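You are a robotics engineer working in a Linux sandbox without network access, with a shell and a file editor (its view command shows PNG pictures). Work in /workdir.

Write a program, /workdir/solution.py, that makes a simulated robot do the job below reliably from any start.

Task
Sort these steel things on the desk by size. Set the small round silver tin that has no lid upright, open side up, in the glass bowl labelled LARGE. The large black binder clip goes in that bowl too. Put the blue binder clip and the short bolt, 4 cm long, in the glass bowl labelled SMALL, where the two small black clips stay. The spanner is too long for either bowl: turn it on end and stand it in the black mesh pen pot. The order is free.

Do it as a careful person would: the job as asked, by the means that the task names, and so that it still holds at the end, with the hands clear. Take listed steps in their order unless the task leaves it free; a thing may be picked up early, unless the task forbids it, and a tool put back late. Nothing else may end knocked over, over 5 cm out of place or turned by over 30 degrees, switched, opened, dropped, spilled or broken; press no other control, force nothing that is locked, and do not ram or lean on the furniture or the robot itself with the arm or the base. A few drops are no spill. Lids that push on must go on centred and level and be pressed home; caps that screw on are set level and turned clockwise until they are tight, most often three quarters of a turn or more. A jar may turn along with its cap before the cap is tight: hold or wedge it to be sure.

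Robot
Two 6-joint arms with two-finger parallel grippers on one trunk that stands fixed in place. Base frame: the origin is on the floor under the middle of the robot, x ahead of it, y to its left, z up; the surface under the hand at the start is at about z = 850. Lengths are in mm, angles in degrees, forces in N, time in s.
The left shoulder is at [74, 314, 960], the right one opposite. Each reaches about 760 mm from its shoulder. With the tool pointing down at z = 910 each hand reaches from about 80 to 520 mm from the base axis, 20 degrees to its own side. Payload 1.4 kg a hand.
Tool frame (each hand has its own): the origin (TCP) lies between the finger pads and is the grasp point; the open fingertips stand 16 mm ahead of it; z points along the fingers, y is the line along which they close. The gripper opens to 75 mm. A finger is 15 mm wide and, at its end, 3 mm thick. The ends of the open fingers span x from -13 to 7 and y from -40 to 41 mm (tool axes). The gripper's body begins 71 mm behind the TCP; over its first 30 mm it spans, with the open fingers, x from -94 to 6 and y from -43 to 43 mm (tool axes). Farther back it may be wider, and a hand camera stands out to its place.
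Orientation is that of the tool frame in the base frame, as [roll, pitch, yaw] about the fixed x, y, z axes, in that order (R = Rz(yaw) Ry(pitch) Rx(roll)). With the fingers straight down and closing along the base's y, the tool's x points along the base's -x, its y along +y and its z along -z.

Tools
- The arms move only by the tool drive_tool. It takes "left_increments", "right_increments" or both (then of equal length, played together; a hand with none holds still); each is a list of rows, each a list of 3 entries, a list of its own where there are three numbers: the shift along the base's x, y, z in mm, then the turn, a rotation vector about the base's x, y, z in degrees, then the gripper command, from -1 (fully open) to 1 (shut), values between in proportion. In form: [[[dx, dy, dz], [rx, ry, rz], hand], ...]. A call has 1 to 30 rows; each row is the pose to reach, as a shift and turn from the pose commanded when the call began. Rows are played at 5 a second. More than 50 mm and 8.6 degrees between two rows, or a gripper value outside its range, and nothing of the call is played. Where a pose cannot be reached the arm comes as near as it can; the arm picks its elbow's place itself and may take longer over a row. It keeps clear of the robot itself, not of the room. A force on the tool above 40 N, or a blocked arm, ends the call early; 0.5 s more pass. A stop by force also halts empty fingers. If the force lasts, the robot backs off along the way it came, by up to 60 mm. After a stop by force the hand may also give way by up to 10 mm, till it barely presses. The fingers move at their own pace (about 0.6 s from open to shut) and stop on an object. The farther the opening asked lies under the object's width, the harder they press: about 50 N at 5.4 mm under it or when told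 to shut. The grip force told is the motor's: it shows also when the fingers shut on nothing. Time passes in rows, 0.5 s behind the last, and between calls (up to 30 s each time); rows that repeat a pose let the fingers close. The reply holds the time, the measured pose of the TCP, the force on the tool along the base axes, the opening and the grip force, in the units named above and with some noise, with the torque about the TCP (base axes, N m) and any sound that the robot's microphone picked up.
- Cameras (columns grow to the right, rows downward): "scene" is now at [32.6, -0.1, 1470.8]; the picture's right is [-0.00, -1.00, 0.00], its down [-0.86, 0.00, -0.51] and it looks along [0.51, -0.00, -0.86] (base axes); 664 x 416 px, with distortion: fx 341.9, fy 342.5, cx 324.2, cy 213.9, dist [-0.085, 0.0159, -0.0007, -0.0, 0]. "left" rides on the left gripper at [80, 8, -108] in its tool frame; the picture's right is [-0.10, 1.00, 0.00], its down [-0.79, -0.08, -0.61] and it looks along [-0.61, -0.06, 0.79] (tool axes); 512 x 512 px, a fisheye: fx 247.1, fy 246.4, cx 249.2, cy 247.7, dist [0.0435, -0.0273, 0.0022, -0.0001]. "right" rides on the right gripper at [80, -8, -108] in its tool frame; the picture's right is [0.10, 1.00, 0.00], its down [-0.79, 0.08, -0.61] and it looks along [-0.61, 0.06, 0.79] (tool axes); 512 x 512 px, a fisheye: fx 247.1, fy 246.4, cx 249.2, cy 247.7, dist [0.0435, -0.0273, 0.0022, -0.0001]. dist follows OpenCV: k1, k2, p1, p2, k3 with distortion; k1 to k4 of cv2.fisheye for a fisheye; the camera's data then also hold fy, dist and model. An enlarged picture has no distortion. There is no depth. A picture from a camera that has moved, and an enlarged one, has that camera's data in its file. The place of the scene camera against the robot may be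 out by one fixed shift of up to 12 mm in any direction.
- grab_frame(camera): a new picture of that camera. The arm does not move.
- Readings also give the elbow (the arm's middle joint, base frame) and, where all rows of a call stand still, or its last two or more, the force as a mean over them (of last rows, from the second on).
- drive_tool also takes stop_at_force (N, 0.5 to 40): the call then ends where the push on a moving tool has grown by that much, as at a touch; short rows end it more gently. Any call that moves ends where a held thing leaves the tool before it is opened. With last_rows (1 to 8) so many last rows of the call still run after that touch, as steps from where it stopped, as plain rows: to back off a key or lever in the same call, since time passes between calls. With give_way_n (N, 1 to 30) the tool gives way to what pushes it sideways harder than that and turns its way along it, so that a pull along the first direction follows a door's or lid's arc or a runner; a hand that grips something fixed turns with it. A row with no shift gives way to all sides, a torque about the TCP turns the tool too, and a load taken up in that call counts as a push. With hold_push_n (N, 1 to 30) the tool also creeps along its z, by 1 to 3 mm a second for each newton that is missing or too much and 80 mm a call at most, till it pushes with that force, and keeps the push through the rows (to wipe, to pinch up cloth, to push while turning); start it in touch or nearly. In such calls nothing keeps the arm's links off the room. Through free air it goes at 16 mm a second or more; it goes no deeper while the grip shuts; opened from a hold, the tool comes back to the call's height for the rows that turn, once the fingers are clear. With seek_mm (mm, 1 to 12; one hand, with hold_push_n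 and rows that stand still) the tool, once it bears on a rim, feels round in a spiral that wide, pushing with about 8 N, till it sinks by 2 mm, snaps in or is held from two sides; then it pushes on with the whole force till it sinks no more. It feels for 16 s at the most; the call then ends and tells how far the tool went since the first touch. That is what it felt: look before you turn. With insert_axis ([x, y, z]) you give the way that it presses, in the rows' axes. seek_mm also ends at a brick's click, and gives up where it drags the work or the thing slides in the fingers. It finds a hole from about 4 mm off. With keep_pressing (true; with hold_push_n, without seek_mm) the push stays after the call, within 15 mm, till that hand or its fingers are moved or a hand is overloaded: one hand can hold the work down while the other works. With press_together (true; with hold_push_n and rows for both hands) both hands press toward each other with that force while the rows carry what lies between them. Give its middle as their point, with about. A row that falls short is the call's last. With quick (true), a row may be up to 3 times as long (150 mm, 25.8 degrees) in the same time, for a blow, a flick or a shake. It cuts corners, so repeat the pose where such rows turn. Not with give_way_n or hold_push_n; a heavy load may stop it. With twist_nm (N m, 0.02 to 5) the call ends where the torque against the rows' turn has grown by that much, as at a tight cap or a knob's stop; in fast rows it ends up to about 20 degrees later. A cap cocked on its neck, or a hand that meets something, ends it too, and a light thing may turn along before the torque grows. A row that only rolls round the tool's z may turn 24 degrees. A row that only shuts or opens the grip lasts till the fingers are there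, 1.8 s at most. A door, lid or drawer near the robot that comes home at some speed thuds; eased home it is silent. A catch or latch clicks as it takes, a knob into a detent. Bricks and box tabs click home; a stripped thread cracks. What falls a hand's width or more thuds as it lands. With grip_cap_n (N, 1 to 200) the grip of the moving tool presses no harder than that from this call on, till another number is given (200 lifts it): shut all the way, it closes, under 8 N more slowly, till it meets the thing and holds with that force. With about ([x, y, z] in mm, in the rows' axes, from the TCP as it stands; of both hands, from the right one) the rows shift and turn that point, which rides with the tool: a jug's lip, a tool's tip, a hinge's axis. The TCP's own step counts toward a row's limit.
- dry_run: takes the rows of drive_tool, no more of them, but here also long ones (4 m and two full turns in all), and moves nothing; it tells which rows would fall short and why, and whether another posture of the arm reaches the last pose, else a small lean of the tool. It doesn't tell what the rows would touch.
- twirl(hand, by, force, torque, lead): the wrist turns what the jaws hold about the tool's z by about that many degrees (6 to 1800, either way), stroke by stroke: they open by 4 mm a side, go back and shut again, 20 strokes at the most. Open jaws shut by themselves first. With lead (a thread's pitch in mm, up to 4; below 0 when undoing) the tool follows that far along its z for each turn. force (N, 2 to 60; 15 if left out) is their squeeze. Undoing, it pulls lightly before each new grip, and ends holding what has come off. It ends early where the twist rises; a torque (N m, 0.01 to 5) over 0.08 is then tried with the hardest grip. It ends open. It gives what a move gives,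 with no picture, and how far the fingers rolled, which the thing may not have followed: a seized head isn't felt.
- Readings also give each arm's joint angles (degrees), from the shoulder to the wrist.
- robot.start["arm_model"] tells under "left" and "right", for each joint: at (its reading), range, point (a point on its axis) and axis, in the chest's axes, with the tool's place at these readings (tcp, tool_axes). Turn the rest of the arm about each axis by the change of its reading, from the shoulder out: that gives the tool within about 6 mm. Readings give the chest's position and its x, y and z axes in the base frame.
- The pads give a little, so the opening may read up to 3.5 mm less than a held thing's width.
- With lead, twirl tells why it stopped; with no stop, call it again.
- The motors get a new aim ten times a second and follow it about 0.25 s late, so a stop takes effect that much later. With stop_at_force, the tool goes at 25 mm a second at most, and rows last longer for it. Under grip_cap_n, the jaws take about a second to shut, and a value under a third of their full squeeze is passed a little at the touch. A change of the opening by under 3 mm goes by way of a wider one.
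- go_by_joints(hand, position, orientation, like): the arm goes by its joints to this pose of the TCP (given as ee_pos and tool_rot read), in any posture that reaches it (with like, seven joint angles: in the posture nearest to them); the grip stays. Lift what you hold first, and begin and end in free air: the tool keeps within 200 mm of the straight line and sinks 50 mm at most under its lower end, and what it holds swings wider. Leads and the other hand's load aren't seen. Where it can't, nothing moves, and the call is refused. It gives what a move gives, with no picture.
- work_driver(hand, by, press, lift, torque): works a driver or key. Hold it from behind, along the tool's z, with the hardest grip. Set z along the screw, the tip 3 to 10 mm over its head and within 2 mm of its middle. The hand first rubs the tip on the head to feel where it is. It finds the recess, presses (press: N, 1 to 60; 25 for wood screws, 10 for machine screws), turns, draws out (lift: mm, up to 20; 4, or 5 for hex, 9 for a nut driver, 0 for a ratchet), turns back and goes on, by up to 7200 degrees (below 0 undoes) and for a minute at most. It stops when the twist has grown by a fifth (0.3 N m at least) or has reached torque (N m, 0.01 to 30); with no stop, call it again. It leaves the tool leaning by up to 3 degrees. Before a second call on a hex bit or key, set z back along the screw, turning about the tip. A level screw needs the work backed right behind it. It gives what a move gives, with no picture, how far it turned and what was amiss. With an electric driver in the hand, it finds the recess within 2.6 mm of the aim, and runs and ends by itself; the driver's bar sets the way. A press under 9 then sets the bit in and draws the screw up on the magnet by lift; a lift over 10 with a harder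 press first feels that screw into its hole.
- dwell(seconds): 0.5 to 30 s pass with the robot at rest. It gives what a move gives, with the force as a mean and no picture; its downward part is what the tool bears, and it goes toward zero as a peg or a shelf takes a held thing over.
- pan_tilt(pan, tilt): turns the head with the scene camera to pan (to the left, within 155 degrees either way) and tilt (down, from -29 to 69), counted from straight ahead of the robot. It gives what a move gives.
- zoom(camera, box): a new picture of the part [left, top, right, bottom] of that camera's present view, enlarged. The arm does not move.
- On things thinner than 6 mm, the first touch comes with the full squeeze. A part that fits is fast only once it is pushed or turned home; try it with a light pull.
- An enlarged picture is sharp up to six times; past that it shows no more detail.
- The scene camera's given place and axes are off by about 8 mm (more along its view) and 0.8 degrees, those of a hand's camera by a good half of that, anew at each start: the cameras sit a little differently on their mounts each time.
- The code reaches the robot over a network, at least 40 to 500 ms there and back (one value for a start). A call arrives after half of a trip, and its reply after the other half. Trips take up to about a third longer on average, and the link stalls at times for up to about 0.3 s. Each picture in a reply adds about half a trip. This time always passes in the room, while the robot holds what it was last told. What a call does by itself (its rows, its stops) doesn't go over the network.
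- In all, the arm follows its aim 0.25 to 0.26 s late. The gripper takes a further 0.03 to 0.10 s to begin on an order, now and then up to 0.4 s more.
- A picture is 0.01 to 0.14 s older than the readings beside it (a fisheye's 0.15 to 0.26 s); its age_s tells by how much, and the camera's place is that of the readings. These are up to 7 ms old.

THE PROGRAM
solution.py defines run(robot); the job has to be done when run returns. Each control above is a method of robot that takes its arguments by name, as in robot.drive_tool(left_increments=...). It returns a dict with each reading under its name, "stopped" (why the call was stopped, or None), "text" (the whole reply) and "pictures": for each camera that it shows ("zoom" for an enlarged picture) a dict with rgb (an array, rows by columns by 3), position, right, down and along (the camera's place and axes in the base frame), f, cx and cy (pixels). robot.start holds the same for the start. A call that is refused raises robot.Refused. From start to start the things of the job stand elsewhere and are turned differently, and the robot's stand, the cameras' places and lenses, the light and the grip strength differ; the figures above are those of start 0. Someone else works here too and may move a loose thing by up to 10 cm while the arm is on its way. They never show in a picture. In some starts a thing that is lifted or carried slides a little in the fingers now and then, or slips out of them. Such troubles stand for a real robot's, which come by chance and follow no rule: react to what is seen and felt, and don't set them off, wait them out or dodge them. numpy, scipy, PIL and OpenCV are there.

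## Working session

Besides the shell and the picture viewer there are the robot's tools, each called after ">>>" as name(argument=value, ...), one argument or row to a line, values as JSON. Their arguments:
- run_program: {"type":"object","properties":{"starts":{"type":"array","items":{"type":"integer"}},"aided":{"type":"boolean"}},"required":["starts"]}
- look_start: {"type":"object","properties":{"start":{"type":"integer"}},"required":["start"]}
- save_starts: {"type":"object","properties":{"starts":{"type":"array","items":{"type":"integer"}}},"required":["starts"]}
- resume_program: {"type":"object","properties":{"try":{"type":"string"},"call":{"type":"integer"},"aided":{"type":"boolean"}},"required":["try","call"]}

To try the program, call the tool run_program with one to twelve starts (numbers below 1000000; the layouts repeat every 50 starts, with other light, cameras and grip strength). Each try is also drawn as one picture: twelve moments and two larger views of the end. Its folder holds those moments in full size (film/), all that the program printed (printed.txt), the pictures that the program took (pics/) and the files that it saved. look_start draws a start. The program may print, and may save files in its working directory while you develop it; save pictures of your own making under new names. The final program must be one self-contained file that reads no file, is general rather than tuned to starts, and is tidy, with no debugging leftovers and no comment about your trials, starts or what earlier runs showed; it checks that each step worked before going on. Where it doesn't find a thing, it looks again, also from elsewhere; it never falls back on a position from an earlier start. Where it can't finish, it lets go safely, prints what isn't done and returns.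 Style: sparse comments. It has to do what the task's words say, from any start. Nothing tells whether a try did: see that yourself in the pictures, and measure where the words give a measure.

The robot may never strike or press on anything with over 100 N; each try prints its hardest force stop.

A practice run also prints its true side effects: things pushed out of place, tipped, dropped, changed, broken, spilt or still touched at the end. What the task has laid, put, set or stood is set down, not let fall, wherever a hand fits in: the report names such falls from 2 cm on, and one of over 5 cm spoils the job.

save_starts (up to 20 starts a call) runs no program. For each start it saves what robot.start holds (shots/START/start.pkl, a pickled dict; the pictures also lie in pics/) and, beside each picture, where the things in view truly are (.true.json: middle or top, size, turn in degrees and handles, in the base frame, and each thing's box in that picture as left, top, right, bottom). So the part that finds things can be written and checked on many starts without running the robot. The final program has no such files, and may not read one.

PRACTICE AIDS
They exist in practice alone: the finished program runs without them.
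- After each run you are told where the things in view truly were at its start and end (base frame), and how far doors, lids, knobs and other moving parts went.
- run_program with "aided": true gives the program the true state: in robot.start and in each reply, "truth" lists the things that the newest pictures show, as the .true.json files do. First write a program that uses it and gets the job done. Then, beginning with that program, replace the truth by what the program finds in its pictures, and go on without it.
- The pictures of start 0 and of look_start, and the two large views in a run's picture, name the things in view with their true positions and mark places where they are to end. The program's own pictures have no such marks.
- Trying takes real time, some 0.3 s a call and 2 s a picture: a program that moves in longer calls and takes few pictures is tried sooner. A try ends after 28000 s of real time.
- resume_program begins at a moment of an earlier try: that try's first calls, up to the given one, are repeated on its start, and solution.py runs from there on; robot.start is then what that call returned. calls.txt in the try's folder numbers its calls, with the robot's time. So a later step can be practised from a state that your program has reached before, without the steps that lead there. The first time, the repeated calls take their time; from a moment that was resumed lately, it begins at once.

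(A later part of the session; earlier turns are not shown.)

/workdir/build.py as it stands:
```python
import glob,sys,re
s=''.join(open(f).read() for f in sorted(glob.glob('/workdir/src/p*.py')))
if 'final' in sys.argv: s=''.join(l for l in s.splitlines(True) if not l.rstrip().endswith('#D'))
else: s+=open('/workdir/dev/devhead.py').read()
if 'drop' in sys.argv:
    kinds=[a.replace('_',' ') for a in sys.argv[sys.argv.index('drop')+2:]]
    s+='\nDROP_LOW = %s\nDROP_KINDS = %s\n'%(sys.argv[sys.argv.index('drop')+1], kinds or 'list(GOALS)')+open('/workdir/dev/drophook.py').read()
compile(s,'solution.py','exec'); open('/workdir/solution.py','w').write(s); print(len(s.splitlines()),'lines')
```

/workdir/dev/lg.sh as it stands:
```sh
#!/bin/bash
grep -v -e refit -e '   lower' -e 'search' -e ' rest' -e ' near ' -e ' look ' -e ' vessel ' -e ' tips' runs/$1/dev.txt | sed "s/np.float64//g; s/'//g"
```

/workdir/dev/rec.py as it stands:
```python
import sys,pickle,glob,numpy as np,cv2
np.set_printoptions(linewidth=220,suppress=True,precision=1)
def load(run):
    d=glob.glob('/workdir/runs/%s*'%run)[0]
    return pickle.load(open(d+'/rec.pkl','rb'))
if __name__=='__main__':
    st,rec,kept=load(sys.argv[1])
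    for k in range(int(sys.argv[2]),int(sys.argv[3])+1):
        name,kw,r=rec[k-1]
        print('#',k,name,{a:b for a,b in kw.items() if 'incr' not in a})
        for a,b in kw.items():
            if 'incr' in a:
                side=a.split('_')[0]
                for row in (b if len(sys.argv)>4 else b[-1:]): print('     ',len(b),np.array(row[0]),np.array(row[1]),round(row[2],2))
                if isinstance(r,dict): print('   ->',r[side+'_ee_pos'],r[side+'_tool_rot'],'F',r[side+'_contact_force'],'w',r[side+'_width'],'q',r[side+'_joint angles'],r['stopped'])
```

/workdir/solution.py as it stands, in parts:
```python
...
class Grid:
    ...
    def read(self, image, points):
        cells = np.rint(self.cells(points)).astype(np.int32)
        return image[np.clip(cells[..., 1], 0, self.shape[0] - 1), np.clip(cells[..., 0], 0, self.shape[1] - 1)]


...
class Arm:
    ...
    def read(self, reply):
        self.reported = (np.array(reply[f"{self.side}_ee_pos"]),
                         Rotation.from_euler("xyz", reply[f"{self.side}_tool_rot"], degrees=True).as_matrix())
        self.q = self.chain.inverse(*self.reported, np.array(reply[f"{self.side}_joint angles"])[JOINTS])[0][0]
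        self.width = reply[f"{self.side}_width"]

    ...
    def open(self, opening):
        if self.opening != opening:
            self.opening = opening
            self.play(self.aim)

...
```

>>> resume_program(
  try="034_start338",
  call=291,
)

```text
start 338: the program ran to its end; ended at 1383 s after 596 calls; force stops 0; side effects: none; picture: runs/035_start338/film.png
truly, at the start (base frame, mm): silver disc tin middle [492.0, 296.0, 859.0], turned 152.0 degrees; LARGE bowl top [590.0, 175.0, 856.0], turned 27.0 degrees; large binder clip middle [421.0, 265.0, 857.0], turned 8.0 degrees; glass bowl middle [590.0, 175.0, 878.0], turned 27.0 degrees; glass bowl middle [587.0, -182.0, 878.0], turned 1.0 degrees; small bolt middle [501.0, -142.0, 856.0], turned -93.0 degrees; spanner middle [431.0, -22.0, 854.0], turned 71.0 degrees; pen pot middle [574.0, -8.0, 899.0], turned -131.0 degrees; blue binder clip jaw middle [524.0, -273.0, 856.0], turned to -0.0 degrees (shut 0.0, open 38.0); small binder clip jaw middle [600.0, -162.0, 867.0], turned to -0.0 degrees (shut 0.0, open 38.0); large binder clip lever middle [417.0, 293.0, 857.0], turned to -0.0 degrees (shut 0.0, open 160.0); large binder clip lever middle [417.0, 293.0, 852.0], turned to -0.0 degrees (shut 0.0, open 160.0); large binder clip jaw middle [420.0, 266.0, 860.0], turned to -0.0 degrees (shut 0.0, open 38.0); foam screen wiper middle [730.0, -520.0, 865.0]; kitchen scale tare button middle [714.0, 445.0, 869.0], slid to -0.0 (shut 0.0, open 2.0); pick-up magnet middle [690.0, 370.0, 872.0], turned -90.0 degrees
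truly, at the end (base frame, mm): silver disc tin middle [601.0, 178.0, 865.0], turned -120.0 degrees; LARGE bowl top [590.0, 175.0, 856.0], turned 27.0 degrees; large binder clip middle [572.0, 181.0, 868.0], turned -88.0 degrees; glass bowl middle [590.0, 175.0, 878.0], turned 27.0 degrees; glass bowl middle [587.0, -182.0, 878.0], turned 1.0 degrees; small bolt middle [590.0, 157.0, 860.0], turned -4.0 degrees; spanner middle [582.0, -24.0, 927.0], turned -69.0 degrees; pen pot middle [574.0, -8.0, 899.0], turned -131.0 degrees
truly, parts that move: blue binder clip jaw turns from 0 (shut) to 38 (open) degrees: -0 at the start, -0 to -0 on the way, -0 at the end; small binder clip jaw turns from 0 (shut) to 38 (open) degrees: -0 at the start, -0 to -0 on the way, -0 at the end; large binder clip lever turns from 0 (shut) to 160 (open) degrees: -0 at the start, -0 to -0 on the way, -0 at the end; large binder clip lever turns from 0 (shut) to 160 (open) degrees: -0 at the start, -0 to -0 on the way, -0 at the end; large binder clip jaw turns from 0 (shut) to 38 (open) degrees: -0 at the start, -0 to -0 on the way, -0 at the end; kitchen scale tare button slides from 0 (shut) to 2 (open) mm: -0 at the start, -0 to -0 on the way, -0 at the end; cell tester test button slides from 0 (shut) to 5 (open) mm: -0 at the start, -0 to -0 on the way, -0 at the end; large binder clip lever turns from 0 (shut) to 160 (open) degrees: -0 at the start, -0 to -0 on the way, -0 at the end
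Not done: the tin has not been seen in its place.
Not done: the large clip has not been seen in its place.
Not done: the blue clip has not been seen in its place.
```

```bash
cd /workdir; bash dev/lg.sh 035_start338 | head -60; cat runs/035_start338/printed.txt
```

```text
#14  survey {left: [590.0, 172.0], right: [584.0, -185.0], pot: [570.0, -11.0]} {spanner: ([430.0, -22.0], 69, 0.63), bolt: ([521.0, -181.0], 166, 0.51)}
#38    rim left [-0.5 -0.1] 1.0 1.0
#38    inspect left 0.37 918.5
#61    rim right [-0.4  0.1] 1.0 1.0
#61    inspect right 0.16 398.5
#69    empty 0
#70  survey {left: [590.0, 172.0], right: [584.0, -185.0], pot: [570.0, -11.0]} {spanner: ([430.0, -22.0], 69, 0.63), bolt: ([521.0, -181.0], 166, 0.51)}
#73    rim right [-0.4  0.6] 1.0 1.0
#73    inspect right 0.17 401.5
#73    sign tin 0.16676667455514177
#114    empty 0
#115  survey {left: [590.0, 172.0], right: [584.0, -185.0], pot: [570.0, -11.0]} {spanner: ([430.0, -22.0], 69, 0.63), bolt: ([521.0, -181.0], 166, 0.5)}
#118    rim right [-0.6  0.4] 1.0 1.0
#118    inspect right 0.17 399.5
#118    sign large clip 0.0
#159    empty 0
#160  survey {left: [590.0, 172.0], right: [584.0, -185.0], pot: [570.0, -11.0]} {spanner: ([430.0, -23.0], 69, 0.63), bolt: ([520.0, -184.0], 163, 0.51)}
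#163    rim left [-0.9 -0.5] 1.0 1.0
#163    inspect left 0.4 911.0
#163    sign blue clip 0.0
#202    empty 0
#203  survey {left: [590.0, 172.0], right: [584.0, -185.0], pot: [570.0, -11.0]} {spanner: ([430.0, -22.0], 69, 0.63), bolt: ([521.0, -181.0], 166, 0.51)}
#203  pick bolt left c55 ypr(-14 40 -15) o20 -> c62 ypr(-20 22 0) o13 gap7 [ 14.5  -1.    5.5   0.  -26. ]
#211    seen [-7.5  1.5] 4.4 0.4 0.67
#211  pick bolt left c37 ypr(-17 40 -15) o20 -> c62 ypr(-20 22 0) o13 gap7 [ 14.5  -1.    5.5   0.  -26. ]
#218    seen [-0.5  0. ] 1.5 0.46 0.7
#230    down 0.7 [-0.7 -1.2  0.7] [-0.3 -0.2 -0. ]
#231    width 5.4
#241    rim left [ 0.5 -0.2] 0.86 0.93
#251    set c62 ypr(-20 22 0) o13 gap7 [ 14.5  -1.    5.5   0.  -26. ] -5.2 [-1.   0.1 -5.2] [ 0.2  0.2 -0.1] 5.7
#261    rim left [-1.   0.5] 1.0 1.0
#261    inspect left 0.22 980.75
#261    sign bolt 2166.75
#270    empty 0
#271  survey {left: [590.0, 172.0], right: [584.0, -185.0], pot: [570.0, -11.0]} {spanner: ([430.0, -22.0], 69, 0.63)}
#271  pick spanner left c0 ypr(69 8 0) o41 -> c0 ypr(-60 87 0) o45 gap20
#280    seen [-0.5 -1. ] 0.8 0.66 0.97
#291    down 2.0 [0.1 0.3 2. ] [-0.2 -0.2 -0.2]
#292    width 14.6
#303    swing -14 0.73 -0.31 31
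#312    swing 2 0.84 0.72 31
#312    rim pot [0. 0.] 0.0 0.0
#330    set c0 ypr(-60 79 0) o45 gap22 -2.0 [ 0.9 -0.3 -2. ] [-0.2 -0.6  0. ] 14.0
#337    sign spanner 3723
#343  survey {left: [590.0, 172.0], right: [584.0, -185.0], pot: [570.0, -11.0]} {}
#346    rim right [-0.6  0.3] 1.0 1.0
#346    inspect right 0.18 398.0
#346    sign tin 0.18232797389175678
#387  survey {left: [590.0, 172.0], right: [584.0, -185.0], pot: [570.0, -11.0]} {}
#390    rim right [-0.7  0.2] 1.0 1.0
#390    inspect right 0.18 399.75
#390    sign large clip 0.0
#431  survey {left: [590.0, 172.0], right: [584.0, -185.0], pot: [570.0, -11.0]} {}
#435    rim left [-1.  -0.5] 1.0 1.0
#435    inspect left 0.26 994.25
#435    sign blue clip 0.0
#475  survey {left: [590.0, 172.0], right: [584.0, -185.0], pot: [570.0, -11.0]} {}
#478    rim right [-0.7  0.2] 1.0 1.0
#478    inspect right 0.17 400.0
#478    sign tin 0.16874251802458975
Not done: the tin has not been seen in its place.
Not done: the large clip has not been seen in its place.
Not done: the blue clip has not been seen in its place.
```

View /workdir/runs/035_start338/film.png

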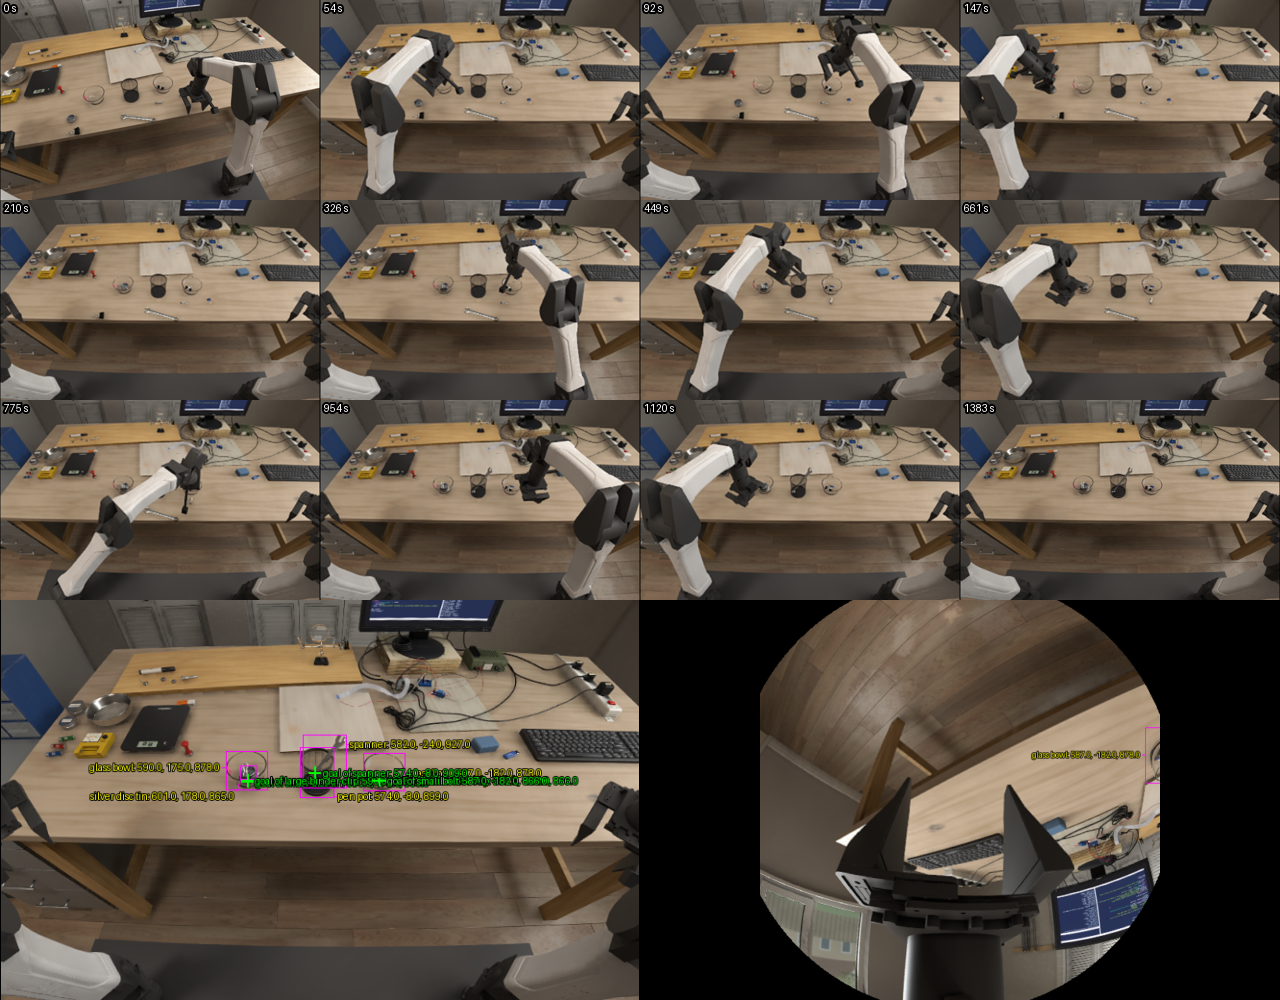

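```bash
cd /workdir; python3 build.py final; grep -n "note(\|keep(\|#D\|pickle\|open(" solution.py | grep -v "arm.open\|self.open\|def open\|\.open(" ; grep -n "#" solution.py; awk 'length>120' solution.py | wc -l; python3 - <<'E'
import ast,builtins
src=open('/workdir/solution.py').read(); t=ast.parse(src)
defs=[n.name for n in ast.walk(t) if isinstance(n,(ast.FunctionDef,ast.ClassDef))]+[x.id for n in t.body if isinstance(n,ast.Assign) for x in n.targets if isinstance(x,ast.Name)]
used={n.id for n in ast.walk(t) if isinstance(n,ast.Name) and isinstance(n.ctx,ast.Load)}|{n.attr for n in ast.walk(t) if isinstance(n,ast.Attribute)}
print('unused:',[d for d in defs if d not in used])
E
python3 dev/same.py 034_start304
```

```text
1896 lines
29:# ---------------------------------------------------------------- geometry
213:# ---------------------------------------------------------------- shapes
291:# rim: radius, height above the desk, and the width of the dark line it draws
293:# radius against height of the surface that is met from above
369:# ---------------------------------------------------------------- vision
749:# ---------------------------------------------------------------- the desk
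752:# what shows that a thing is in its vessel: the fit of the tin, and the area that each other thing changes
942:# ---------------------------------------------------------------- the arms
944:# joint zeros (6), base shift (3), camera shift (3) and turn (3), give of four joints per N m
951:# the arm does not follow its aim well with the elbow or the wrist nearly in line
981:    # kinematics
1041:    # motion
1191:    # sight
1237:        # what is measured in the picture has to be right for the hand, even where the map is in doubt
1315:# ---------------------------------------------------------------- planning
1561:# ---------------------------------------------------------------- the job
1577:        # a fit can also break down on a picture that shows too little
1600:    # looking
1703:    # moving things
0
unused: ['__init__', '__init__', '__init__', '__init__', '__init__', '__init__', '__init__', '__init__', '__init__', '__init__', '__init__', '__init__', '__init__', '__init__']
diverged at 64 zoom drive_tool
replayed 64 of 370 worst (0.007008814831465315, 56)
```

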